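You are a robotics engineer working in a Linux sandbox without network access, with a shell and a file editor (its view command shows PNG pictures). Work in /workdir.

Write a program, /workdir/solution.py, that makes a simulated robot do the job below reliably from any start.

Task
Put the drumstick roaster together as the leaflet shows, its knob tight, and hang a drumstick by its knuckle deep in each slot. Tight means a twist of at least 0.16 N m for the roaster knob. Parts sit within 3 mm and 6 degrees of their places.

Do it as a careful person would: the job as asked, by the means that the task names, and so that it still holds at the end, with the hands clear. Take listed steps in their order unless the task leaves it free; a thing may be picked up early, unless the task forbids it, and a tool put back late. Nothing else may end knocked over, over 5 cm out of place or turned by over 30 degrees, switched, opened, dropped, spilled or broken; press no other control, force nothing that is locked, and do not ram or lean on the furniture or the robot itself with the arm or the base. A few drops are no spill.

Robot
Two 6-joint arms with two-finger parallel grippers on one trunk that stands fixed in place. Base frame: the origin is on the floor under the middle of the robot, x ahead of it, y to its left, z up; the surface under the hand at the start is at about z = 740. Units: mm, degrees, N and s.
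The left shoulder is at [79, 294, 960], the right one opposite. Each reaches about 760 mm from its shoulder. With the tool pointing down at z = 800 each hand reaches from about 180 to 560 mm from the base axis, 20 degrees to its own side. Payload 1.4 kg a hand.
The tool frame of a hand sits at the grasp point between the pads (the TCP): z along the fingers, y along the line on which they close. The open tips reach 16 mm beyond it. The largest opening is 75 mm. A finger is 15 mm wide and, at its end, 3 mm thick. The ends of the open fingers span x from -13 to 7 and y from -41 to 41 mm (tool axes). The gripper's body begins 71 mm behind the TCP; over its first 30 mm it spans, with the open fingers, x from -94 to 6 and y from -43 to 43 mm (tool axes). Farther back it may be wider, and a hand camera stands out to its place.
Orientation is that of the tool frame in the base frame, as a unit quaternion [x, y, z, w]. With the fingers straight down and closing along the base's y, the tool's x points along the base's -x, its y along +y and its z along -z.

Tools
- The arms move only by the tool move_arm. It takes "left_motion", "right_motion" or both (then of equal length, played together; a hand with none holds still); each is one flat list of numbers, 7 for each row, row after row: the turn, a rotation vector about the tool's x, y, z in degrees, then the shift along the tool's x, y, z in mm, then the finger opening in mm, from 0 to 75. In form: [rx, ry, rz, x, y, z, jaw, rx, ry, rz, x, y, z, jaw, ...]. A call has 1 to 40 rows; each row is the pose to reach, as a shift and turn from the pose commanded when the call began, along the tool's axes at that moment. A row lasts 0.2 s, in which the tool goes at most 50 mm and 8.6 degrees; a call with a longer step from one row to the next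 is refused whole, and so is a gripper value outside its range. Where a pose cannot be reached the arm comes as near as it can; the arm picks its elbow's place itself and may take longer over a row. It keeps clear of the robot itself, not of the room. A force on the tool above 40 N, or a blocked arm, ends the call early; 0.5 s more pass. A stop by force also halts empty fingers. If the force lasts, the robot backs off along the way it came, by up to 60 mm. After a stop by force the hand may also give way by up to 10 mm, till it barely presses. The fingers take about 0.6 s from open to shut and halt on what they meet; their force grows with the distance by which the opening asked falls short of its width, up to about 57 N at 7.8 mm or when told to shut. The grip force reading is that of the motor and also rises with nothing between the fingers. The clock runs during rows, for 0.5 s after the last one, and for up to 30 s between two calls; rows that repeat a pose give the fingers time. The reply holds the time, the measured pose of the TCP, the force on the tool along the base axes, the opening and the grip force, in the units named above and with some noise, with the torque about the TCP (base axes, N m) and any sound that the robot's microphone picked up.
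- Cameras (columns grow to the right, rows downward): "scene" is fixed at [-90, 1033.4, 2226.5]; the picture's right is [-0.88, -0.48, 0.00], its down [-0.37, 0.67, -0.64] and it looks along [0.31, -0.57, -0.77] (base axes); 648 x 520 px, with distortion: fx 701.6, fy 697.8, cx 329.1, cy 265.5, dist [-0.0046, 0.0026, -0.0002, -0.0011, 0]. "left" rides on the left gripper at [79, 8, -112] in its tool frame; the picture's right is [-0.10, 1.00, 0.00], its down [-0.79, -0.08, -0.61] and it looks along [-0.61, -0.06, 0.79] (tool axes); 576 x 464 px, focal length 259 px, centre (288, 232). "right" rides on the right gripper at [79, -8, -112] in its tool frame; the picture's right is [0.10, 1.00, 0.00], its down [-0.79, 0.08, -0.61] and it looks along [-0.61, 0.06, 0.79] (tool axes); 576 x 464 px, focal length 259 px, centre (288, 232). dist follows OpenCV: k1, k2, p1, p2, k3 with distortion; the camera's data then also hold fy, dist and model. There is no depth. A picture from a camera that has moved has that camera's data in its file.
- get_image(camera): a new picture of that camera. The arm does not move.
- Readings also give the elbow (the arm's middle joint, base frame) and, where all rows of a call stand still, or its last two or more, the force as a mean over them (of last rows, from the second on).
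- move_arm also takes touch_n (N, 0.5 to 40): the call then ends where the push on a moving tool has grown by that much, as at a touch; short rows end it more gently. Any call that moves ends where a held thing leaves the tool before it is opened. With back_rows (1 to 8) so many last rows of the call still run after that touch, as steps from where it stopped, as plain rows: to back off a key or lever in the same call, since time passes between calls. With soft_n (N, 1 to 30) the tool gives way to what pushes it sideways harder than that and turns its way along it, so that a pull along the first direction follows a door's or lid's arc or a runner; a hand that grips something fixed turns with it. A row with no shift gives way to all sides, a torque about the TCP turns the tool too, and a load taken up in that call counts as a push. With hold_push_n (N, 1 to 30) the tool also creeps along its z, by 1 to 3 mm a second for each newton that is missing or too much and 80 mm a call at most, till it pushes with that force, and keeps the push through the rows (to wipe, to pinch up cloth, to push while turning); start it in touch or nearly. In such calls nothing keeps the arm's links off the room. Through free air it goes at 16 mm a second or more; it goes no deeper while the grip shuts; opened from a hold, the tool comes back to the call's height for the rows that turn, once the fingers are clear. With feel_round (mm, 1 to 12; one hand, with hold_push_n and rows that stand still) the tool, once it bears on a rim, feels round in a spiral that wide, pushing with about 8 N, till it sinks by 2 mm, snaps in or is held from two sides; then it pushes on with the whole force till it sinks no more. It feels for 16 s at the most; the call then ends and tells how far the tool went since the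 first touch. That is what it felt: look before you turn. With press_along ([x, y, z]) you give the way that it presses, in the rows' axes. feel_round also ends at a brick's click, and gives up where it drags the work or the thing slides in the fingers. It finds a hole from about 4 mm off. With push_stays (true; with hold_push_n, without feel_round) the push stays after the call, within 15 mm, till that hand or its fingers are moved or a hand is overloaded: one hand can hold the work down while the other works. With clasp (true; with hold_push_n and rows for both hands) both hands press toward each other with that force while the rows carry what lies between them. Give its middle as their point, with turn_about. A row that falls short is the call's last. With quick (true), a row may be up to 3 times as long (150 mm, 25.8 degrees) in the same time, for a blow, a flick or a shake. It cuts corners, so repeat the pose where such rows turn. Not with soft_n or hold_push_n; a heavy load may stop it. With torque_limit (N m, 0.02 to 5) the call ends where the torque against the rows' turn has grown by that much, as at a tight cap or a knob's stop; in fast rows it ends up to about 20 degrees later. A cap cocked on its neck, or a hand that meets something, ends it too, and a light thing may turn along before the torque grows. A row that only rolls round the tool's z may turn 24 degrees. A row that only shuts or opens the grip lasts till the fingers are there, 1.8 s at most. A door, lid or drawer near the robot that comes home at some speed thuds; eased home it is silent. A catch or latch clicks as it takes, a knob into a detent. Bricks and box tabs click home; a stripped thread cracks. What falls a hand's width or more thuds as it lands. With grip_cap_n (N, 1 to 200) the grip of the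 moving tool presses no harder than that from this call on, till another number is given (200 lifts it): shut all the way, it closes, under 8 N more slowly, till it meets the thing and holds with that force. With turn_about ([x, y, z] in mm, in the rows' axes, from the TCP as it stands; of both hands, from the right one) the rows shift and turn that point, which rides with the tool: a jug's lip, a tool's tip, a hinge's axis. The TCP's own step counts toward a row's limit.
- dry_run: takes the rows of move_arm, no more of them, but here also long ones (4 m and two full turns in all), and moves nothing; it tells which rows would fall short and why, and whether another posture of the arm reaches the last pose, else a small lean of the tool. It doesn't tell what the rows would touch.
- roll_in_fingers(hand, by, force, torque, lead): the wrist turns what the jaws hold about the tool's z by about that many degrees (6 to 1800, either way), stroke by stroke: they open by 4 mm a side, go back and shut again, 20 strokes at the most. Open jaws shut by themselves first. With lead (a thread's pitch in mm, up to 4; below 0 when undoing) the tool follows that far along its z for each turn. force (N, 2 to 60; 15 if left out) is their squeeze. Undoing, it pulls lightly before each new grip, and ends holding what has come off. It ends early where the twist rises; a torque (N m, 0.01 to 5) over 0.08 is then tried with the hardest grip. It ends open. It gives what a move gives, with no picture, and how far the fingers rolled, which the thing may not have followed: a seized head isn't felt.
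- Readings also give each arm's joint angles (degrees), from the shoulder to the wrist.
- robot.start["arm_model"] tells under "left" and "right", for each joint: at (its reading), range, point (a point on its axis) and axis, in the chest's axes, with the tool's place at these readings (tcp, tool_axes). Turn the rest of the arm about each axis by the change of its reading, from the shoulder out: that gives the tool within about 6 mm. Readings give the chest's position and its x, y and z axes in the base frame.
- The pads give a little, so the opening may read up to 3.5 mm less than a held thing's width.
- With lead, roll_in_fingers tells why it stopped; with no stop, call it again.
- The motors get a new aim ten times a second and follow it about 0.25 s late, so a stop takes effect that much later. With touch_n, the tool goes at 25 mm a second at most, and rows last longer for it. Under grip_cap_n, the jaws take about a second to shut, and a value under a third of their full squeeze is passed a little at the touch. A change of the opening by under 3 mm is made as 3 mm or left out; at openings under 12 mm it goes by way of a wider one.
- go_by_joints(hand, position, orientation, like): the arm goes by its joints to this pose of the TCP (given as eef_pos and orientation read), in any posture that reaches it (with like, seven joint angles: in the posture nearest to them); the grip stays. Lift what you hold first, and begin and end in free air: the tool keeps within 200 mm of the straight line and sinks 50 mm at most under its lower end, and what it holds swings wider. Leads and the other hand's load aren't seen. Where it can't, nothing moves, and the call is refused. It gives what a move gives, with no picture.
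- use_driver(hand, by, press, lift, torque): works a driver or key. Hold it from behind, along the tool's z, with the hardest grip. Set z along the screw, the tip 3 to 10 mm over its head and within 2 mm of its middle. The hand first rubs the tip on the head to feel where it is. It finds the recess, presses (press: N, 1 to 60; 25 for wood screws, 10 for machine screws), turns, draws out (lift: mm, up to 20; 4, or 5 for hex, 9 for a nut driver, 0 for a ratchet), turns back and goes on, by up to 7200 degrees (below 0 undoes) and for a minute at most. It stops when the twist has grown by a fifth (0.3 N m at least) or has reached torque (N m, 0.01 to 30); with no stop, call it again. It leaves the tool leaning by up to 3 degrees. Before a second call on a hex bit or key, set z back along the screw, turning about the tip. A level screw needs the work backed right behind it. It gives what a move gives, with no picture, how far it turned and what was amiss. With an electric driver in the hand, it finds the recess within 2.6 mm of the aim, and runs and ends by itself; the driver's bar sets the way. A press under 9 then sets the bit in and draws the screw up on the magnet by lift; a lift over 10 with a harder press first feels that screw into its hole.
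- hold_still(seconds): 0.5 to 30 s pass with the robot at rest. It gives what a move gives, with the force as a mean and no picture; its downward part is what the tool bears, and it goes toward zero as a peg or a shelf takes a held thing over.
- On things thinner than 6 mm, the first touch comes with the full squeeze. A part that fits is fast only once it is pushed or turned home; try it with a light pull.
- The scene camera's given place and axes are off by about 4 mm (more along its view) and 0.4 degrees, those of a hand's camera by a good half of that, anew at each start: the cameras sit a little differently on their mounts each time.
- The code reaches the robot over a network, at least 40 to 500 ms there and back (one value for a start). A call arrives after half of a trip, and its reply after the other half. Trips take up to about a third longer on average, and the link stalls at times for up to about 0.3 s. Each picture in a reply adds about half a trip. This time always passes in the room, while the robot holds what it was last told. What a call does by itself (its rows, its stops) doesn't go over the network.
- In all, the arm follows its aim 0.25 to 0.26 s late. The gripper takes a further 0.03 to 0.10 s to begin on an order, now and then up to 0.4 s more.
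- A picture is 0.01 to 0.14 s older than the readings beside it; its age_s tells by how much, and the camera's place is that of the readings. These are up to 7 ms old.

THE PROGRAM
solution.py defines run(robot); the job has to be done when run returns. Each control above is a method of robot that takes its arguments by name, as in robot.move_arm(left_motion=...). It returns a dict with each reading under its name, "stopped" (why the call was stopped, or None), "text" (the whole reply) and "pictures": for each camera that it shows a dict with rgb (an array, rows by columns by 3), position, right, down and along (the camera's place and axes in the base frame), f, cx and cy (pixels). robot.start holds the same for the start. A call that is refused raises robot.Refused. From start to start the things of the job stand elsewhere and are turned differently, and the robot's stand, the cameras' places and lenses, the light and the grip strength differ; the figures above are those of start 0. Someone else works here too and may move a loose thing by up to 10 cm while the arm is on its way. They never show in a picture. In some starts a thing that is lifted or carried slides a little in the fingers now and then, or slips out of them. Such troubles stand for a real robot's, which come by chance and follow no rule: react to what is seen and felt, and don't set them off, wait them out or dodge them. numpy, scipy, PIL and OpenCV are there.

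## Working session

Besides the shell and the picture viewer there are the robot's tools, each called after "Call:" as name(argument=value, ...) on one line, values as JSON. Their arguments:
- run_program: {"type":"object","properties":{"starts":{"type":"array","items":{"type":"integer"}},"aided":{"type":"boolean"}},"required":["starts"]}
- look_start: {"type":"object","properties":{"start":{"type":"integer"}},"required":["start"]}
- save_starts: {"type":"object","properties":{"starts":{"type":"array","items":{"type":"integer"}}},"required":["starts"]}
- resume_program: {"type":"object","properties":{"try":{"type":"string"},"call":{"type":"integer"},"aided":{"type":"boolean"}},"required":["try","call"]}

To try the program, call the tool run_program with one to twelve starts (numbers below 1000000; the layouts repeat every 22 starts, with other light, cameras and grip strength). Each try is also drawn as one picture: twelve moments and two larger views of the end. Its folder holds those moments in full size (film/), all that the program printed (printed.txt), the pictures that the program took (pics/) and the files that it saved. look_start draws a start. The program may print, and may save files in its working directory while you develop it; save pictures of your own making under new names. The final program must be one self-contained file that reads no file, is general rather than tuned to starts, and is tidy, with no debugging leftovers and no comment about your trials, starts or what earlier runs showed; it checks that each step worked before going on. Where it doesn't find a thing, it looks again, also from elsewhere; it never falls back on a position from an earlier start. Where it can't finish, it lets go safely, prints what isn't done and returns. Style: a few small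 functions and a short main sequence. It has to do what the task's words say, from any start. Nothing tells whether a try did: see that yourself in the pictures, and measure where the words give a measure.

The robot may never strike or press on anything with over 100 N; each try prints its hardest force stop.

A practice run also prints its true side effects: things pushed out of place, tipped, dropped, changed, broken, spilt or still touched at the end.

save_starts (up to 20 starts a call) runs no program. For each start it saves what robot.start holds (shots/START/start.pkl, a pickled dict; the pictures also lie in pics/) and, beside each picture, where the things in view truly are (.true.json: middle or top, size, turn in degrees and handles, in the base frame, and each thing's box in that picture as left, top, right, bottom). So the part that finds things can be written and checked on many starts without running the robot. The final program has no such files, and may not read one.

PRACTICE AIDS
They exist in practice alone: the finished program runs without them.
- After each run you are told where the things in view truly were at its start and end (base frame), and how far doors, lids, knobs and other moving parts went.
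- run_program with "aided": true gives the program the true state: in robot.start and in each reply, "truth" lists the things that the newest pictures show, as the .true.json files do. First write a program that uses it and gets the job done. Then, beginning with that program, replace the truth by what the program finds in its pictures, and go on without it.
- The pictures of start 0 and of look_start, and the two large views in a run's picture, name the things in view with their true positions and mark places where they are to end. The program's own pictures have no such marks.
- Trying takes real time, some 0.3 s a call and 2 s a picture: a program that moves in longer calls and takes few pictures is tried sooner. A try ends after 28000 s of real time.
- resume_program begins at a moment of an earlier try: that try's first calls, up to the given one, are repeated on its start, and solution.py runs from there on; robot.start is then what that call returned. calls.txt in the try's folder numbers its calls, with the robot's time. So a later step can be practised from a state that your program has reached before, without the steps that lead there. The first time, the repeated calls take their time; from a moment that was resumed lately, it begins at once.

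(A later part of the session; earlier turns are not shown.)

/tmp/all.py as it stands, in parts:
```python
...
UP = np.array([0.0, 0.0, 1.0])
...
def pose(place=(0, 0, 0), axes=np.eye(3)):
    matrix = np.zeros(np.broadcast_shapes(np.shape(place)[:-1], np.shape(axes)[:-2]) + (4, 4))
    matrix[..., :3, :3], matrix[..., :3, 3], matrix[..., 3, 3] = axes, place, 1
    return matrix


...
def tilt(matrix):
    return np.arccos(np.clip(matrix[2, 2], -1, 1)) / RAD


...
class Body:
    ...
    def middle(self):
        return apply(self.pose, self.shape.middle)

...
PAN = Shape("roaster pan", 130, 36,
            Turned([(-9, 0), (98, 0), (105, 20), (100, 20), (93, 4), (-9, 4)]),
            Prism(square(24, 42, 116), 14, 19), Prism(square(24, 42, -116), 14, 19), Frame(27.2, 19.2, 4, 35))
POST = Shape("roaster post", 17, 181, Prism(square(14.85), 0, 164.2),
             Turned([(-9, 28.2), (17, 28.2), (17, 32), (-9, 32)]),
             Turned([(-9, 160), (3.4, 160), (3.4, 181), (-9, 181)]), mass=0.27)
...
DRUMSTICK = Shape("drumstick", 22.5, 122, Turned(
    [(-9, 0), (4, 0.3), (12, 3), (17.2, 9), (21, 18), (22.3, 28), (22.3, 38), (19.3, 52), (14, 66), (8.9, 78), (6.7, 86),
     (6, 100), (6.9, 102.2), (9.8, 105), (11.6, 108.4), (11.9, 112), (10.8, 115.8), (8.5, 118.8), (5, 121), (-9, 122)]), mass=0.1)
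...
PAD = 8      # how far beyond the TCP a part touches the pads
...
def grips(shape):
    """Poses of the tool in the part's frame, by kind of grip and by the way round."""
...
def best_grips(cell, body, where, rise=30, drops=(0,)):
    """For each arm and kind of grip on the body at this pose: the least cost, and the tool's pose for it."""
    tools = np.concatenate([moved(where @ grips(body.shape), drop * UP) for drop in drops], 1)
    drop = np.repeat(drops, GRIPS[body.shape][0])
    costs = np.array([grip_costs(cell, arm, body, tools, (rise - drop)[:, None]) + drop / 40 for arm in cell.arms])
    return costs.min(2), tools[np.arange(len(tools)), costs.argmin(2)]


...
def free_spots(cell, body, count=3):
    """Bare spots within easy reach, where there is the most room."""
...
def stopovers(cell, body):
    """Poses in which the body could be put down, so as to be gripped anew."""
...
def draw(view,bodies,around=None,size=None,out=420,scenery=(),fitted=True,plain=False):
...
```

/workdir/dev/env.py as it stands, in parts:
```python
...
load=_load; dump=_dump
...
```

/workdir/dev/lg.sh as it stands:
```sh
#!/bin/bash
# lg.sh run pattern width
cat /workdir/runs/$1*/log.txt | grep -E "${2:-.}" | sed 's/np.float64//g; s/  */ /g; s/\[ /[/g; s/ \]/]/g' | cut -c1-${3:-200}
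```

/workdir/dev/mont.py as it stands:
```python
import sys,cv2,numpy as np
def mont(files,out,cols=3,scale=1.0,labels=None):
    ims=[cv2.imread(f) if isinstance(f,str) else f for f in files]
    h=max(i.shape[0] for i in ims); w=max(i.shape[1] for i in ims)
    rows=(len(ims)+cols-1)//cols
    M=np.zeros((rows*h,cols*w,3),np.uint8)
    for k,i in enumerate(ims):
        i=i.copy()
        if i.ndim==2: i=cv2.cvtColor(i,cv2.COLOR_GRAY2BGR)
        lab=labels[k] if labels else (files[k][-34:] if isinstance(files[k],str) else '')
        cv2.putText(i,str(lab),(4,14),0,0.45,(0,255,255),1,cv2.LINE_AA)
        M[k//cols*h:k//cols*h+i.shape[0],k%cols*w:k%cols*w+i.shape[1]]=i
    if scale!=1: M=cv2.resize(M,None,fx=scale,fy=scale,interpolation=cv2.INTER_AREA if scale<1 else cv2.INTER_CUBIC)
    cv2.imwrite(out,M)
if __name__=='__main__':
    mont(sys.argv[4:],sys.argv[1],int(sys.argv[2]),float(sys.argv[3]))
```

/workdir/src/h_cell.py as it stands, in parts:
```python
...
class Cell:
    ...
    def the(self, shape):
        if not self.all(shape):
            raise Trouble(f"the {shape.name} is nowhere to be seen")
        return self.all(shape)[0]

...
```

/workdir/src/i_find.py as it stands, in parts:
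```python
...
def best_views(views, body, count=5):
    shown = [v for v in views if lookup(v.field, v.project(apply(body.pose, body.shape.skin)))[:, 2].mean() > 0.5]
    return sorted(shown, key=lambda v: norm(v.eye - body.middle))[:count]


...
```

Call:
run_program(starts=[4,3,9,13], aided=true)

```text
start 4: the program ran to its end; ended at 1764 s after 795 calls; force stops 0; side effects: none; picture: runs/030_start4/film.png
truly, at the start (base frame, mm): roaster pan middle [499.0, -90.0, 758.0], turned -94.0 degrees; roaster post middle [524.0, -552.0, 830.0], turned 103.0 degrees; smoke cup middle [441.0, -575.0, 756.0], turned -67.0 degrees; smoke cup lid middle [333.0, -214.0, 750.0], turned 98.0 degrees; spacer tube middle [427.0, -297.0, 775.0], turned -76.0 degrees; slotted wheel middle [550.0, -330.0, 761.0], turned -90.0 degrees; chicken drumstick middle [445.0, 319.0, 762.0], turned 168.0 degrees; chicken drumstick middle [511.0, 330.0, 762.0], turned -9.0 degrees; chicken drumstick middle [577.0, 341.0, 762.0], turned 164.0 degrees; chicken drumstick middle [643.0, 352.0, 762.0], turned -10.0 degrees; chicken drumstick middle [468.0, 179.0, 762.0], turned 169.0 degrees; chicken drumstick middle [534.0, 190.0, 762.0], turned -16.0 degrees; chicken drumstick middle [600.0, 201.0, 762.0], turned 171.0 degrees; chicken drumstick middle [667.0, 212.0, 762.0], turned -14.0 degrees; roaster knob middle [424.0, -479.0, 753.0], turned 179.0 degrees; post holder middle [570.0, -470.0, 759.0], turned -90.0 degrees
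truly, at the end (base frame, mm): roaster pan middle [414.0, -141.0, 758.0], turned -94.0 degrees; smoke cup middle [413.0, -141.0, 796.0], turned -21.0 degrees; smoke cup lid middle [414.0, -141.0, 816.0], turned 93.0 degrees; spacer tube middle [415.0, -141.0, 862.0], turned -29.0 degrees; slotted wheel middle [414.0, -141.0, 906.0], turned -98.0 degrees; chicken drumstick middle [404.0, -208.0, 855.0], turned -54.0 degrees; chicken drumstick middle [468.0, -102.0, 855.0], turned -85.0 degrees; chicken drumstick middle [422.0, -73.0, 855.0], turned -86.0 degrees; chicken drumstick middle [345.0, -134.0, 855.0], turned -86.0 degrees; chicken drumstick middle [373.0, -89.0, 855.0], turned -74.0 degrees; chicken drumstick middle [480.0, -151.0, 855.0], turned -134.0 degrees; chicken drumstick middle [453.0, -195.0, 855.0], turned -127.0 degrees; chicken drumstick middle [361.0, -184.0, 855.0], turned -65.0 degrees; roaster knob middle [414.0, -141.0, 929.0], turned -164.0 degrees; post holder middle [570.0, -470.0, 759.0], turned -90.0 degrees; wheel rest middle [550.0, -330.0, 746.0], turned -90.0 degrees
Starting over: the drumstick isn't where it should be
The roaster is put together, and a drumstick hangs in each slot.

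start 3: the program ran to its end; ended at 467 s after 232 calls; force stops 0; side effects: none; picture: runs/030_start3/film.png
truly, at the start (base frame, mm): roaster pan middle [570.0, 20.0, 758.0], turned -90.0 degrees; roaster post middle [546.0, -469.0, 753.0], turned 33.0 degrees; smoke cup middle [413.0, -71.0, 756.0], turned 108.0 degrees; smoke cup lid middle [489.0, -448.0, 750.0], turned 49.0 degrees; spacer tube middle [494.0, -199.0, 775.0], turned -164.0 degrees; slotted wheel middle [672.0, -216.0, 758.0], turned -87.0 degrees; chicken drumstick middle [405.0, 429.0, 762.0], turned 165.0 degrees; chicken drumstick middle [472.0, 438.0, 762.0], turned -12.0 degrees; chicken drumstick middle [538.0, 446.0, 762.0], turned 161.0 degrees; chicken drumstick middle [605.0, 455.0, 762.0], turned -12.0 degrees; chicken drumstick middle [423.0, 288.0, 762.0], turned 166.0 degrees; chicken drumstick middle [489.0, 297.0, 762.0], turned -18.0 degrees; chicken drumstick middle [556.0, 305.0, 762.0], turned 169.0 degrees; chicken drumstick middle [622.0, 314.0, 762.0], turned -16.0 degrees; roaster knob middle [412.0, -246.0, 753.0], turned -129.0 degrees; sheet pan middle [514.0, 371.0, 746.0], turned -83.0 degrees
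truly, at the end (base frame, mm): roaster pan middle [570.0, 20.0, 758.0], turned -90.0 degrees; roaster post middle [546.0, -469.0, 753.0], turned 33.0 degrees; smoke cup middle [413.0, -71.0, 756.0], turned 108.0 degrees; smoke cup lid middle [489.0, -448.0, 750.0], turned 49.0 degrees; spacer tube middle [494.0, -199.0, 775.0], turned -164.0 degrees; slotted wheel middle [672.0, -216.0, 758.0], turned -87.0 degrees; chicken drumstick middle [405.0, 429.0, 762.0], turned 165.0 degrees; chicken drumstick middle [472.0, 438.0, 762.0], turned -12.0 degrees; chicken drumstick middle [538.0, 446.0, 762.0], turned 161.0 degrees; chicken drumstick middle [605.0, 455.0, 762.0], turned -12.0 degrees; chicken drumstick middle [423.0, 288.0, 762.0], turned 166.0 degrees; chicken drumstick middle [489.0, 297.0, 762.0], turned -18.0 degrees; chicken drumstick middle [556.0, 305.0, 762.0], turned 169.0 degrees; chicken drumstick middle [622.0, 314.0, 762.0], turned -16.0 degrees; roaster knob middle [412.0, -246.0, 753.0], turned -129.0 degrees; sheet pan middle [514.0, 371.0, 746.0], turned -83.0 degrees
Starting over: no grip will do for the roaster post
Starting over: no grip will do for the roaster post
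Starting over: no grip will do for the roaster post
Starting over: no grip will do for the roaster post
Starting over: no grip will do for the roaster post
Starting over: no grip will do for the roaster post
Not done: fit the roaster post, fit the smoke cup, fit the smoke cup lid, fit the spacer tube, fit the slotted wheel, fit the roaster knob, tighten the knob, hang a drumstick, hang a drumstick, hang a drumstick, hang a drumstick, hang a drumstick, hang a drumstick, hang a drumstick, hang a drumstick

start 9: the program ran to its end; ended at 454 s after 232 calls; force stops 0; side effects: none; picture: runs/030_start9/film.png
truly, at the start (base frame, mm): roaster pan middle [498.0, -186.0, 758.0], turned -95.0 degrees; roaster post middle [542.0, -738.0, 754.0], turned -163.0 degrees; smoke cup middle [318.0, -123.0, 756.0], turned 52.0 degrees; smoke cup lid middle [303.0, -460.0, 750.0], turned -33.0 degrees; spacer tube middle [319.0, -576.0, 775.0], turned -88.0 degrees; slotted wheel middle [500.0, -430.0, 761.0], turned -90.0 degrees; chicken drumstick middle [376.0, 247.0, 762.0], turned 146.0 degrees; chicken drumstick middle [441.0, 233.0, 762.0], turned -31.0 degrees; chicken drumstick middle [507.0, 219.0, 762.0], turned 142.0 degrees; chicken drumstick middle [572.0, 205.0, 762.0], turned -31.0 degrees; chicken drumstick middle [346.0, 108.0, 762.0], turned 147.0 degrees; chicken drumstick middle [412.0, 94.0, 762.0], turned -37.0 degrees; chicken drumstick middle [477.0, 80.0, 762.0], turned 150.0 degrees; chicken drumstick middle [543.0, 66.0, 762.0], turned -35.0 degrees; roaster knob middle [281.0, -262.0, 753.0], turned 10.0 degrees; post holder middle [512.0, -587.0, 759.0], turned -73.0 degrees
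truly, at the end (base frame, mm): roaster pan middle [498.0, -186.0, 758.0], turned -95.0 degrees; roaster post middle [542.0, -738.0, 754.0], turned -163.0 degrees; smoke cup middle [318.0, -123.0, 756.0], turned 52.0 degrees; smoke cup lid middle [303.0, -460.0, 750.0], turned -33.0 degrees; spacer tube middle [319.0, -576.0, 775.0], turned -88.0 degrees; slotted wheel middle [500.0, -430.0, 761.0], turned -90.0 degrees; chicken drumstick middle [376.0, 247.0, 762.0], turned 146.0 degrees; chicken drumstick middle [441.0, 233.0, 762.0], turned -31.0 degrees; chicken drumstick middle [507.0, 219.0, 762.0], turned 142.0 degrees; chicken drumstick middle [572.0, 205.0, 762.0], turned -31.0 degrees; chicken drumstick middle [346.0, 108.0, 762.0], turned 147.0 degrees; chicken drumstick middle [412.0, 94.0, 762.0], turned -37.0 degrees; chicken drumstick middle [477.0, 80.0, 762.0], turned 150.0 degrees; chicken drumstick middle [543.0, 66.0, 762.0], turned -35.0 degrees; roaster knob middle [281.0, -262.0, 753.0], turned 10.0 degrees; post holder middle [512.0, -587.0, 759.0], turned -73.0 degrees
Starting over: no grip will do for the roaster post
Starting over: no grip will do for the roaster post
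Starting over: no grip will do for the roaster post
Starting over: no grip will do for the roaster post
Starting over: no grip will do for the roaster post
Starting over: no grip will do for the roaster post
Not done: fit the roaster post, fit the smoke cup, fit the smoke cup lid, fit the spacer tube, fit the slotted wheel, fit the roaster knob, tighten the knob, hang a drumstick, hang a drumstick, hang a drumstick, hang a drumstick, hang a drumstick, hang a drumstick, hang a drumstick, hang a drumstick

start 13: the program ran to its end; ended at 879 s after 388 calls; force stops 0; side effects: none; picture: runs/030_start13/film.png
truly, at the start (base frame, mm): roaster pan middle [546.0, -181.0, 758.0], turned 95.0 degrees; roaster post middle [465.0, -395.0, 830.0], turned -106.0 degrees; smoke cup middle [388.0, -429.0, 756.0], turned 2.0 degrees; smoke cup lid middle [427.0, -539.0, 750.0], turned 2.0 degrees; spacer tube middle [416.0, -628.0, 775.0], turned -100.0 degrees; slotted wheel middle [606.0, -425.0, 761.0], turned -87.0 degrees; chicken drumstick middle [451.0, 260.0, 762.0], turned 144.0 degrees; chicken drumstick middle [516.0, 244.0, 762.0], turned -33.0 degrees; chicken drumstick middle [581.0, 228.0, 762.0], turned 140.0 degrees; chicken drumstick middle [646.0, 211.0, 762.0], turned -33.0 degrees; chicken drumstick middle [416.0, 122.0, 762.0], turned 145.0 degrees; chicken drumstick middle [481.0, 106.0, 762.0], turned -39.0 degrees; chicken drumstick middle [546.0, 90.0, 762.0], turned 148.0 degrees; chicken drumstick middle [611.0, 74.0, 762.0], turned -37.0 degrees; roaster knob middle [512.0, -649.0, 753.0], turned 142.0 degrees; post holder middle [620.0, -570.0, 759.0], turned -90.0 degrees
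truly, at the end (base frame, mm): roaster pan middle [546.0, -181.0, 758.0], turned 95.0 degrees; roaster post middle [545.0, -180.0, 838.0], turned -85.0 degrees; smoke cup middle [544.0, -180.0, 796.0], turned 59.0 degrees; smoke cup lid middle [425.0, -540.0, 750.0], turned 1.0 degrees; spacer tube middle [544.0, -182.0, 839.0], turned -44.0 degrees; slotted wheel middle [606.0, -425.0, 761.0], turned -87.0 degrees; chicken drumstick middle [451.0, 260.0, 762.0], turned 144.0 degrees; chicken drumstick middle [516.0, 244.0, 762.0], turned -33.0 degrees; chicken drumstick middle [581.0, 228.0, 762.0], turned 140.0 degrees; chicken drumstick middle [646.0, 211.0, 762.0], turned -33.0 degrees; chicken drumstick middle [416.0, 122.0, 762.0], turned 145.0 degrees; chicken drumstick middle [481.0, 106.0, 762.0], turned -39.0 degrees; chicken drumstick middle [546.0, 90.0, 762.0], turned 148.0 degrees; chicken drumstick middle [611.0, 74.0, 762.0], turned -37.0 degrees; roaster knob middle [512.0, -649.0, 753.0], turned 142.0 degrees; post holder middle [620.0, -570.0, 759.0], turned -90.0 degrees
Starting over: the right arm was stopped: stopped in row 7 (right hand): the held thing left the tool; the commanded pose is now the measured one
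Starting over: the spacer tube isn't where it should be
Starting over: the spacer tube is nowhere to be seen
Starting over: no grip will do for the spacer tube
Starting over: no grip will do for the spacer tube
Starting over: no grip will do for the spacer tube
Starting over: no grip will do for the spacer tube
Not done: fit the spacer tube, fit the slotted wheel, fit the roaster knob, tighten the knob, hang a drumstick, hang a drumstick, hang a drumstick, hang a drumstick, hang a drumstick, hang a drumstick, hang a drumstick, hang a drumstick
```

```bash
cd /workdir; dev/lg.sh 030_start13 'PLAN|TROUBLE|AGAIN|NOW|on roaster|SEAT|let go|hold|STOP|FOUND|gripped' 330 | head -50
```

```text
[1 2s 1c] let go left 75.1 75 None
[2 3s 1c] let go right 75.1 75 None
[38 73s 73c] FOUND [('r pan', 0.63), ('wheel', 0.66), ('stick', 0.78), ('stick', 0.71), ('stick', 0.69), ('stick', 0.68), ('stick', 0.68), ('stick', 0.67), ('stick', 0.66), ('stick', 0.64), ('tray', 0.66), ('aflet', 0.72), ('older', 0.74), (' knob', 0.74), (' tube', 0.68), ('e cup', 0.62), ('p lid', 0.73), (' post', 0.6), (' res
[38 73s 73c] PLAN roaster post right 0.96 tool z [0.48 -0.13 -0.87] at [465.41 -401.06 830.4] None
[50 124s 74c] gripped 15.5 55.2 [-0.29 -0.24 -1.26 -0.09 0.09 -0.08]
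[52 127s 74c] hold roaster post [0.63] [0.65 -0.26 1.4 0.1 -0.54 -0.75] 15.5
[55 136s 74c] hold roaster post [0.68] [0.63 0.02 -0.47 -0.01 -0.45 0.31] 15.5
[71 165s 76c] SEAT [-0.7 0.65 -1.1 0.06 0.09 -0.52]
[71 165s 77c] PLAN smoke cup right 3.82 tool z [0.35 -0.61 -0.71] at [388.18 -433.68 755.24] None
[83 189s 78c] gripped 55.1 54.7 [-1.02 0.52 -0.26 0.02 0.18 -0.26]
[85 192s 78c] hold smoke cup [0.64] [0.32 -0.86 0.08 1.25 1.24 -0.] 55.1
[88 199s 79c] hold smoke cup [0.74] [-0.24 -0.06 0.54 -0.08 -1.61 -0.01] 55.1
[105 230s 80c] SEAT [-0.17 0.17 -1.3 0.03 -0.02 -0.51]
[105 230s 81c] PLAN smoke cup lid right 2.95 tool z [0.68 -0.18 -0.71] at [424.03 -544.58 751.02] None
[116 252s 81c] gripped 31.8 55.0 [1.33 0.94 -0.07 0.02 0. -0.01]
[117 254s 81c] STOP stopped in row 7 (right hand): the held thing left the tool; the commanded pose is now the measured one []
[117 254s 81c] TROUBLE the right arm was stopped: stopped in row 7 (right hand): the held thing left the tool; the commanded pose is now the measured one [('fit_part', 1555), ('fetch', 1464), ('slide', 868), ('follow', 857), ('play', 838), ('send', 815)]
[118 256s 81c] let go left 75.1 75 None
[119 257s 81c] let go right 0.0 0 smoke cup lid
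[158 334s 88c] AGAIN [('r pan', 0.64), ('wheel', 0.73), ('stick', 0.76), ('stick', 0.73), ('stick', 0.7), ('stick', 0.71), ('stick', 0.7), ('stick', 0.69), ('stick', 0.68), ('stick', 0.61), ('tray', 0.66), ('aflet', 0.79), ('older', 0.75), (' knob', 0.69), (' tube', 0.73), ('e cup', 0.75), (' post', 0.67), (' rest', 0.0)]
[158 334s 95c] on roaster smoke cup lid 0.51 [-0.51 1.18 62.2]
[158 334s 95c] NOW [('r pan', 0.64), ('wheel', 0.73), ('stick', 0.76), ('stick', 0.73), ('stick', 0.7), ('stick', 0.71), ('stick', 0.7), ('stick', 0.69), ('stick', 0.68), ('stick', 0.61), ('tray', 0.66), ('aflet', 0.79), ('older', 0.75), (' knob', 0.69), (' tube', 0.73), ('e cup', 0.75), (' post', 0.67), (' rest', 0.0), ('p lid'
[158 334s 96c] PLAN spacer tube right 1.52 tool z [0.43 -0.43 -0.79] at [412.85 -634.33 774.54] None
[171 371s 96c] gripped 30.0 55.3 [-0.56 0.23 1.66 0.06 0.16 -0.09]
[173 373s 96c] hold spacer tube [0.69] [0.17 0.42 0.84 0.86 0.26 -0.01] 30.0
[176 385s 97c] hold spacer tube [0.75] [0.48 -0.01 -0.34 -0.17 -0.21 -0.] 30.0
[194 418s 98c] SEAT [-1.24 -0.36 3.84 0.35 0.98 -0.14]
[194 418s 98c] TROUBLE the spacer tube isn't where it should be [('fit_part', 1577), ('check', 1079)]
[195 421s 98c] let go left 75.1 75 None
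[196 423s 98c] let go right 46.6 46.6 None
[232 498s 104c] AGAIN [('r pan', 0.64), ('wheel', 0.7), ('stick', 0.75), ('stick', 0.72), ('stick', 0.68), ('stick', 0.69), ('stick', 0.69), ('stick', 0.67), ('stick', 0.66), ('stick', 0.54), ('tray', 0.63), ('aflet', 0.73), ('older', 0.75), (' knob', 0.74), (' tube', 0.35), ('e cup', 0.75), (' post', 0.57), (' rest', 0.0), ('p 
[232 498s 109c] on roaster spacer tube 0.42 [-2.37 -1.17 72.57]
[232 498s 132c] NOW [('r pan', 0.64), ('wheel', 0.7), ('stick', 0.75), ('stick', 0.72), ('stick', 0.68), ('stick', 0.69), ('stick', 0.69), ('stick', 0.67), ('stick', 0.66), ('stick', 0.54), ('tray', 0.63), ('aflet', 0.73), ('older', 0.75), (' knob', 0.74), ('e cup', 0.75), (' post', 0.57), (' rest', 0.0), ('p lid', 0.51)] 4 {}
[232 498s 132c] TROUBLE the spacer tube is nowhere to be seen [('fit_part', 1552), ('the', 939)]
[233 530s 132c] let go left 75.1 75 None
[234 532s 132c] let go right 46.6 46.6 None
[270 598s 140c] AGAIN [('r pan', 0.64), ('wheel', 0.72), ('stick', 0.75), ('stick', 0.73), ('stick', 0.68), ('stick', 0.69), ('stick', 0.7), ('stick', 0.67), ('stick', 0.69), ('stick', 0.64), ('tray', 0.66), ('aflet', 0.73), ('older', 0.75), (' knob', 0.72), ('e cup', 0.75), (' post', 0.45), (' rest', 0.0), ('p lid', 0.51)]
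[270 598s 144c] on roaster spacer tube 0.46 [-1.99 0.14 72.28]
[270 598s 169c] NOW [('r pan', 0.64), ('wheel', 0.72), ('stick', 0.75), ('stick', 0.73), ('stick', 0.68), ('stick', 0.69), ('stick', 0.7), ('stick', 0.67), ('stick', 0.69), ('stick', 0.64), ('tray', 0.66), ('aflet', 0.73), ('older', 0.75), (' knob', 0.72), ('e cup', 0.75), (' post', 0.45), (' rest', 0.0), ('p lid', 0.51), (' tub
[270 598s 174c] TROUBLE no grip will do for the spacer tube [('fit_part', 1555), ('fetch', 1461), ('plan', 1360)]
[271 630s 174c] let go left 75.1 75 None
[272 632s 174c] let go right 46.6 46.6 None
[308 697s 182c] AGAIN [('r pan', 0.64), ('wheel', 0.73), ('stick', 0.78), ('stick', 0.73), ('stick', 0.69), ('stick', 0.7), ('stick', 0.7), ('stick', 0.69), ('stick', 0.68), ('stick', 0.61), ('tray', 0.63), ('aflet', 0.71), ('older', 0.76), (' knob', 0.72), ('e cup', 0.75), (' post', 0.41), (' rest', 0.0), ('p lid', 0.51), (' tu
[308 697s 182c] NOW [('r pan', 0.64), ('wheel', 0.73), ('stick', 0.78), ('stick', 0.73), ('stick', 0.69), ('stick', 0.7), ('stick', 0.7), ('stick', 0.69), ('stick', 0.68), ('stick', 0.61), ('tray', 0.63), ('aflet', 0.71), ('older', 0.76), (' knob', 0.72), ('e cup', 0.75), (' post', 0.41), (' rest', 0.0), ('p lid', 0.51), (' tube
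[308 697s 187c] TROUBLE no grip will do for the spacer tube [('fit_part', 1555), ('fetch', 1461), ('plan', 1360)]
[309 711s 187c] let go left 75.1 75 None
[310 713s 187c] let go right 46.6 46.6 None
[346 780s 195c] AGAIN [('r pan', 0.64), ('wheel', 0.7), ('stick', 0.78), ('stick', 0.71), ('stick', 0.69), ('stick', 0.7), ('stick', 0.7), ('stick', 0.67), ('stick', 0.65), ('stick', 0.56), ('tray', 0.63), ('aflet', 0.71), ('older', 0.75), (' knob', 0.71), ('e cup', 0.75), (' post', 0.41), (' rest', 0.0), ('p lid', 0.51), (' tub
[346 780s 195c] NOW [('r pan', 0.64), ('wheel', 0.7), ('stick', 0.78), ('stick', 0.71), ('stick', 0.69), ('stick', 0.7), ('stick', 0.7), ('stick', 0.67), ('stick', 0.65), ('stick', 0.56), ('tray', 0.63), ('aflet', 0.71), ('older', 0.75), (' knob', 0.71), ('e cup', 0.75), (' post', 0.41), (' rest', 0.0), ('p lid', 0.51), (' tube'
[346 780s 201c] TROUBLE no grip will do for the spacer tube [('fit_part', 1555), ('fetch', 1461), ('plan', 1360)]
```

```bash
cd /workdir; dev/lg.sh 030_start4 'TROUBLE|AGAIN|NOW|on roaster|HUNG|let go|STOP|FOUND|knob h|SOUND' 400 | head -50
```

```text
[1 2s 1c] let go left 75.0 75 None
[2 3s 1c] let go right 75.0 75 None
[38 69s 72c] FOUND [('r pan', 0.68), ('wheel', 0.71), ('stick', 0.74), ('stick', 0.73), ('stick', 0.72), ('stick', 0.67), ('stick', 0.67), ('stick', 0.63), ('stick', 0.6), ('stick', 0.59), ('tray', 0.58), ('aflet', 0.63), ('older', 0.78), (' knob', 0.7), (' tube', 0.79), ('e cup', 0.59), ('p lid', 0.81), (' post', 0.65), (' rest', 0.0)]
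[274 540s 103c] knob height [-0.5 -0.56 26.55]
[340 809s 104c] STOP stopped in row 3 (right hand): the torque grew by the amount asked; the commanded pose is now the measured one []
[344 812s 105c] knob height [-0.92 -2.15 18.7]
[347 820s 105c] STOP stopped in row 12 (right hand): the torque grew by the amount asked; the commanded pose is now the measured one []
[396 931s 111c] HUNG 0 66.51 [-1.9 -0.01 -2.47 0.38 1.01 0.01]
[440 1024s 116c] HUNG 1 66.32 [-1.58 -0.27 -1.25 0.15 0.96 -0.]
[494 1131s 122c] HUNG 2 67.75 [-2.17 -0.18 -1.48 -0.85 0.79 0.]
[539 1220s 129c] HUNG 7 66.19 [-4.07 -1.15 -1.5 -0.03 1.07 0.]
[582 1305s 133c] HUNG 3 66.04 [-1.74 -1.11 -1.83 -0.2 0.84 -0.01]
[585 1312s 134c] TROUBLE the drumstick isn't where it should be [('hang_one', 1908), ('fetch', 1462), ('take_hold', 1436), ('locate', 1086), ('check', 1079)]
[586 1314s 134c] let go left 74.8 75 None
[587 1315s 134c] let go right 38.0 38.2 None
[623 1382s 140c] AGAIN [('r pan', 0.78), ('wheel', 0.59), ('stick', 0.73), ('stick', 0.58, 'hung'), ('stick', 0.7), ('stick', 0.66, 'hung'), ('stick', 0.68), ('stick', 0.58, 'hung'), ('stick', 0.6, 'hung'), ('stick', 0.66, 'hung'), ('tray', 0.68), ('aflet', 0.67), ('older', 0.77), (' knob', 0.64), (' tube', 0.71), ('e cup', 0.71), ('p lid', 0.71), (' post', 0.53), (' rest', 0.0)]
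[623 1382s 141c] on roaster drumstick 0.15 [-68.39 1.56 54.26]
[623 1382s 142c] on roaster drumstick 0.15 [-55.83 -47.35 61.41]
[623 1382s 143c] on roaster drumstick 0.19 [-1.97 -95.08 60.89]
[623 1382s 143c] NOW [('r pan', 0.78), ('wheel', 0.59), ('stick', 0.73), ('stick', 0.58), ('stick', 0.7), ('stick', 0.66), ('stick', 0.68), ('stick', 0.58), ('stick', 0.6), ('stick', 0.66), ('tray', 0.68), ('aflet', 0.67), ('older', 0.77), (' knob', 0.64), (' tube', 0.71), ('e cup', 0.71), ('p lid', 0.71), (' post', 0.53), (' rest', 0.0)] 7 {2: (69.4), 0: (68.1), 3: (67.1), 7: (68.1), 1: (68.0)}
[667 1483s 149c] HUNG 6 67.22 [-1.39 -1.14 -1.89 -0.35 0.08 0.]
[715 1596s 156c] HUNG 4 69.35 [-4.03 -1.18 -2.15 -0.33 0.58 0.]
[759 1692s 161c] HUNG 5 67.42 [-0.91 -1.55 -1.38 0.01 0.51 0.]
[795 1764s 169c] AGAIN [('r pan', 0.78), ('wheel', 0.51), ('stick', 0.62, 'hung'), ('stick', 0.58, 'hung'), ('stick', 0.6, 'hung'), ('stick', 0.47, 'hung'), ('stick', 0.56, 'hung'), ('stick', 0.65, 'hung'), ('stick', 0.62, 'hung'), ('stick', 0.59, 'hung'), ('tray', 0.61), ('aflet', 0.66), ('older', 0.8), (' knob', 0.64), (' tube', 0.71), ('e cup', 0.71), ('p lid', 0.71), (' post', 0.53), (' rest',
[795 1764s 169c] NOW [('r pan', 0.78), ('wheel', 0.51), ('stick', 0.62), ('stick', 0.58), ('stick', 0.6), ('stick', 0.47), ('stick', 0.56), ('stick', 0.65), ('stick', 0.62), ('stick', 0.59), ('tray', 0.61), ('aflet', 0.66), ('older', 0.8), (' knob', 0.64), (' tube', 0.71), ('e cup', 0.71), ('p lid', 0.71), (' post', 0.53), (' rest', 0.0)] 7 {4: (69.5), 2: (69.3), 5: (67.5), 0: (67.9), 6: (68.6), 3
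```

View /workdir/runs/030_start4/film.png

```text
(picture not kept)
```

```bash
cd /workdir/dev; grep -h -B3 'hold smoke cup lid' ../runs/0[23]*/log.txt | grep gripped | cut -c1-80; cat > t37.py <<'E'
from env import *
for s in (3,9):
    cell=load(f'/workdir/runs/030_start{s}/cp_38.pkl')[0]
    print([(b.shape.name[-5:],round(b.support,2),b.middle.round(),round(tilt(b.pose))) for b in cell.things if b.shape is not DRUMSTICK])
    post=cell.the(POST); pan=cell.the(PAN); print(post.pose.round(2))
    goal=pan.pose@pose(7.5*UP); there=best_grips(cell,post,goal,48.5)[0]; here,tools=best_grips(cell,post,post.pose)
    g=grips(POST)[:,0]; pit=np.degrees(np.arctan2(g[:,0,2],-g[:,2,2])).round(); h=(g[:,:3,3]+PAD*g[:,:3,2])[:,2].round()
    for k in range(len(g)):
        if h[k]==125: print(pit[k],here[:,k].round(1),there[:,k].round(1),end=' | ')
    print()
    P=stopovers(cell,post); print(len(P),[x.round() for x in free_spots(cell,post)])
    v=best_views(cell.scan.views,post)[:2]
    globals()[f'im{s}']=np.hstack([draw(x,[post],None,170,450,cell.things,fitted=False) for x in v])
cv2.imwrite('/workdir/viz/m1.png',np.hstack([im3,im9]))
E
python t37.py
```

```text
[111 259s 78c] gripped 32.2 [ 1.74  0.07  1.35 -0.06  0.01  0.32]
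[114 242s 75c] gripped 32.4 [ 1.42  0.99  0.56  0.34 -0.28 -0.17]
[115 266s 97c] gripped 31.8 [ 0.73 -0.96  1.19 -0.38 -0.12  0.05]
[114 242s 82c] gripped 32.4 51.2 [ 1.39  0.18  0.26  0.07 -0.06 -0.11]
[('r pan', np.float64(0.71), array([568.,  33., 760.]), 0), ('wheel', np.float64(0.7), array([ 672., -200.,  761.]), 6), ('tray', np.float64(0.69), array([507., 385., 745.]), 0), ('aflet', np.float64(0.72), array([891., -31., 877.]), 1), ('older', np.float64(0.79), array([ 673., -368.,  759.]), 1), (' knob', np.float64(0.73), array([ 416., -238.,  756.]), 1), (' tube', np.float64(0.77), array([ 498., -189.,  775.]), 1), ('e cup', np.float64(0.67), array([413., -62., 756.]), 1), ('p lid', np.float64(0.74), array([ 499., -436.,  750.]), 1), (' post', np.float64(0.65), array([ 556., -456.,  753.]), 94), (' rest', 0, array([ 671., -200.,  746.]), 0)]
[[  -0.09   -0.56   -0.83  630.55]
 [   0.      0.83   -0.56 -405.52]
 [   1.     -0.05   -0.07  759.31]
 [   0.      0.      0.      1.  ]]
-120.0 [inf inf] [inf inf] | -113.0 [inf inf] [inf inf] | -105.0 [inf inf] [inf inf] | -97.0 [inf inf] [inf inf] | -90.0 [inf inf] [inf inf] | -83.0 [inf inf] [inf inf] | -75.0 [inf inf] [inf inf] | -67.0 [inf inf] [inf inf] | -60.0 [inf inf] [ 3. inf] | -52.0 [inf inf] [2.4 3.9] | -45.0 [inf inf] [2.3 inf] | -37.0 [inf inf] [2.7 inf] | -30.0 [inf inf] [inf inf] | -22.0 [inf inf] [inf inf] | -15.0 [inf inf] [inf inf] | -8.0 [inf inf] [inf inf] | 0.0 [inf inf] [inf inf] | 8.0 [inf inf] [inf inf] | 15.0 [inf inf] [inf inf] | 23.0 [inf inf] [inf inf] | 30.0 [inf inf] [inf inf] | 38.0 [inf inf] [0.9 inf] | 45.0 [inf inf] [0.8 1.3] | 53.0 [inf inf] [0.8 1. ] | 60.0 [inf inf] [0.9 1.1] | 68.0 [inf inf] [1.1 1.4] | 75.0 [inf inf] [1.4 1.4] | 83.0 [inf inf] [1.6 2.1] | 90.0 [inf inf] [inf inf] | 98.0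 [inf inf] [inf inf] | 105.0 [inf inf] [inf inf] | 113.0 [inf inf] [inf inf] | 120.0 [inf inf] [inf inf] | 128.0 [inf inf] [inf inf] | 135.0 [inf inf] [inf inf] | 142.0 [inf inf] [inf inf] | 150.0 [inf inf] [inf inf] | 158.0 [inf inf] [inf inf] | 
20 [array([ 375., -490.,  740.]), array([375., 110., 740.]), array([ 390., -355.,  740.])]
[('r pan', np.float64(0.67), array([ 507., -170.,  758.]), 0), ('wheel', np.float64(0.75), array([ 513., -414.,  763.]), 0), ('tray', np.float64(0.62), array([458., 171., 746.]), 0), ('aflet', np.float64(0.67), array([783., -31., 873.]), 0), ('older', np.float64(0.75), array([ 531., -570.,  759.]), 0), (' knob', np.float64(0.78), array([ 291., -253.,  754.]), 0), (' tube', np.float64(0.7), array([ 338., -564.,  775.]), 0), ('e cup', np.float64(0.65), array([ 325., -112.,  755.]), 0), ('p lid', np.float64(0.72), array([ 319., -450.,  751.]), 0), (' post', np.float64(0.7), array([ 565., -720.,  753.]), 93), (' rest', 0, array([ 513., -414.,  746.]), 0)]
[[  -0.69   -0.66    0.3   537.91]
 [  -0.25   -0.16   -0.95 -634.04]
 [   0.68   -0.73   -0.05  757.6 ]
 [   0.      0.      0.      1.  ]]
-120.0 [inf inf] [inf inf] | -113.0 [inf inf] [inf inf] | -105.0 [inf inf] [inf inf] | -97.0 [inf inf] [inf inf] | -90.0 [inf inf] [inf inf] | -83.0 [inf inf] [inf inf] | -75.0 [inf inf] [inf inf] | -67.0 [inf inf] [inf  2.] | -60.0 [inf inf] [inf 1.7] | -52.0 [inf inf] [inf 1.5] | -45.0 [inf inf] [inf 1.4] | -37.0 [inf inf] [inf 1.4] | -30.0 [inf inf] [inf 1.4] | -22.0 [inf inf] [inf 1.4] | -15.0 [inf inf] [inf 1.6] | -8.0 [inf inf] [inf 2.2] | 0.0 [inf inf] [inf inf] | 8.0 [inf inf] [inf inf] | 15.0 [inf inf] [inf 0.7] | 23.0 [inf inf] [inf 0.5] | 30.0 [inf inf] [inf 0.5] | 38.0 [inf inf] [inf 0.6] | 45.0 [inf inf] [inf 0.6] | 53.0 [inf inf] [inf 0.8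] | 60.0 [inf inf] [inf 0.9] | 68.0 [inf inf] [1.4 1.1] | 75.0 [inf inf] [1.5 1.4] | 83.0 [inf inf] [inf 2.1] | 90.0 [inf inf] [inf inf] | 98.0 [inf inf] [inf inf] | 105.0 [inf inf] [inf inf] | 113.0 [inf inf] [inf inf] | 120.0 [inf inf] [inf inf] | 128.0 [inf inf] [inf inf] | 135.0 [inf inf] [inf inf] | 142.0 [inf inf] [inf inf] | 150.0 [inf inf] [inf inf] | 158.0 [inf inf] [inf inf] | 
16 [array([ 330., -715.,  740.]), array([420., 410., 740.]), array([285., -25., 740.])]
```

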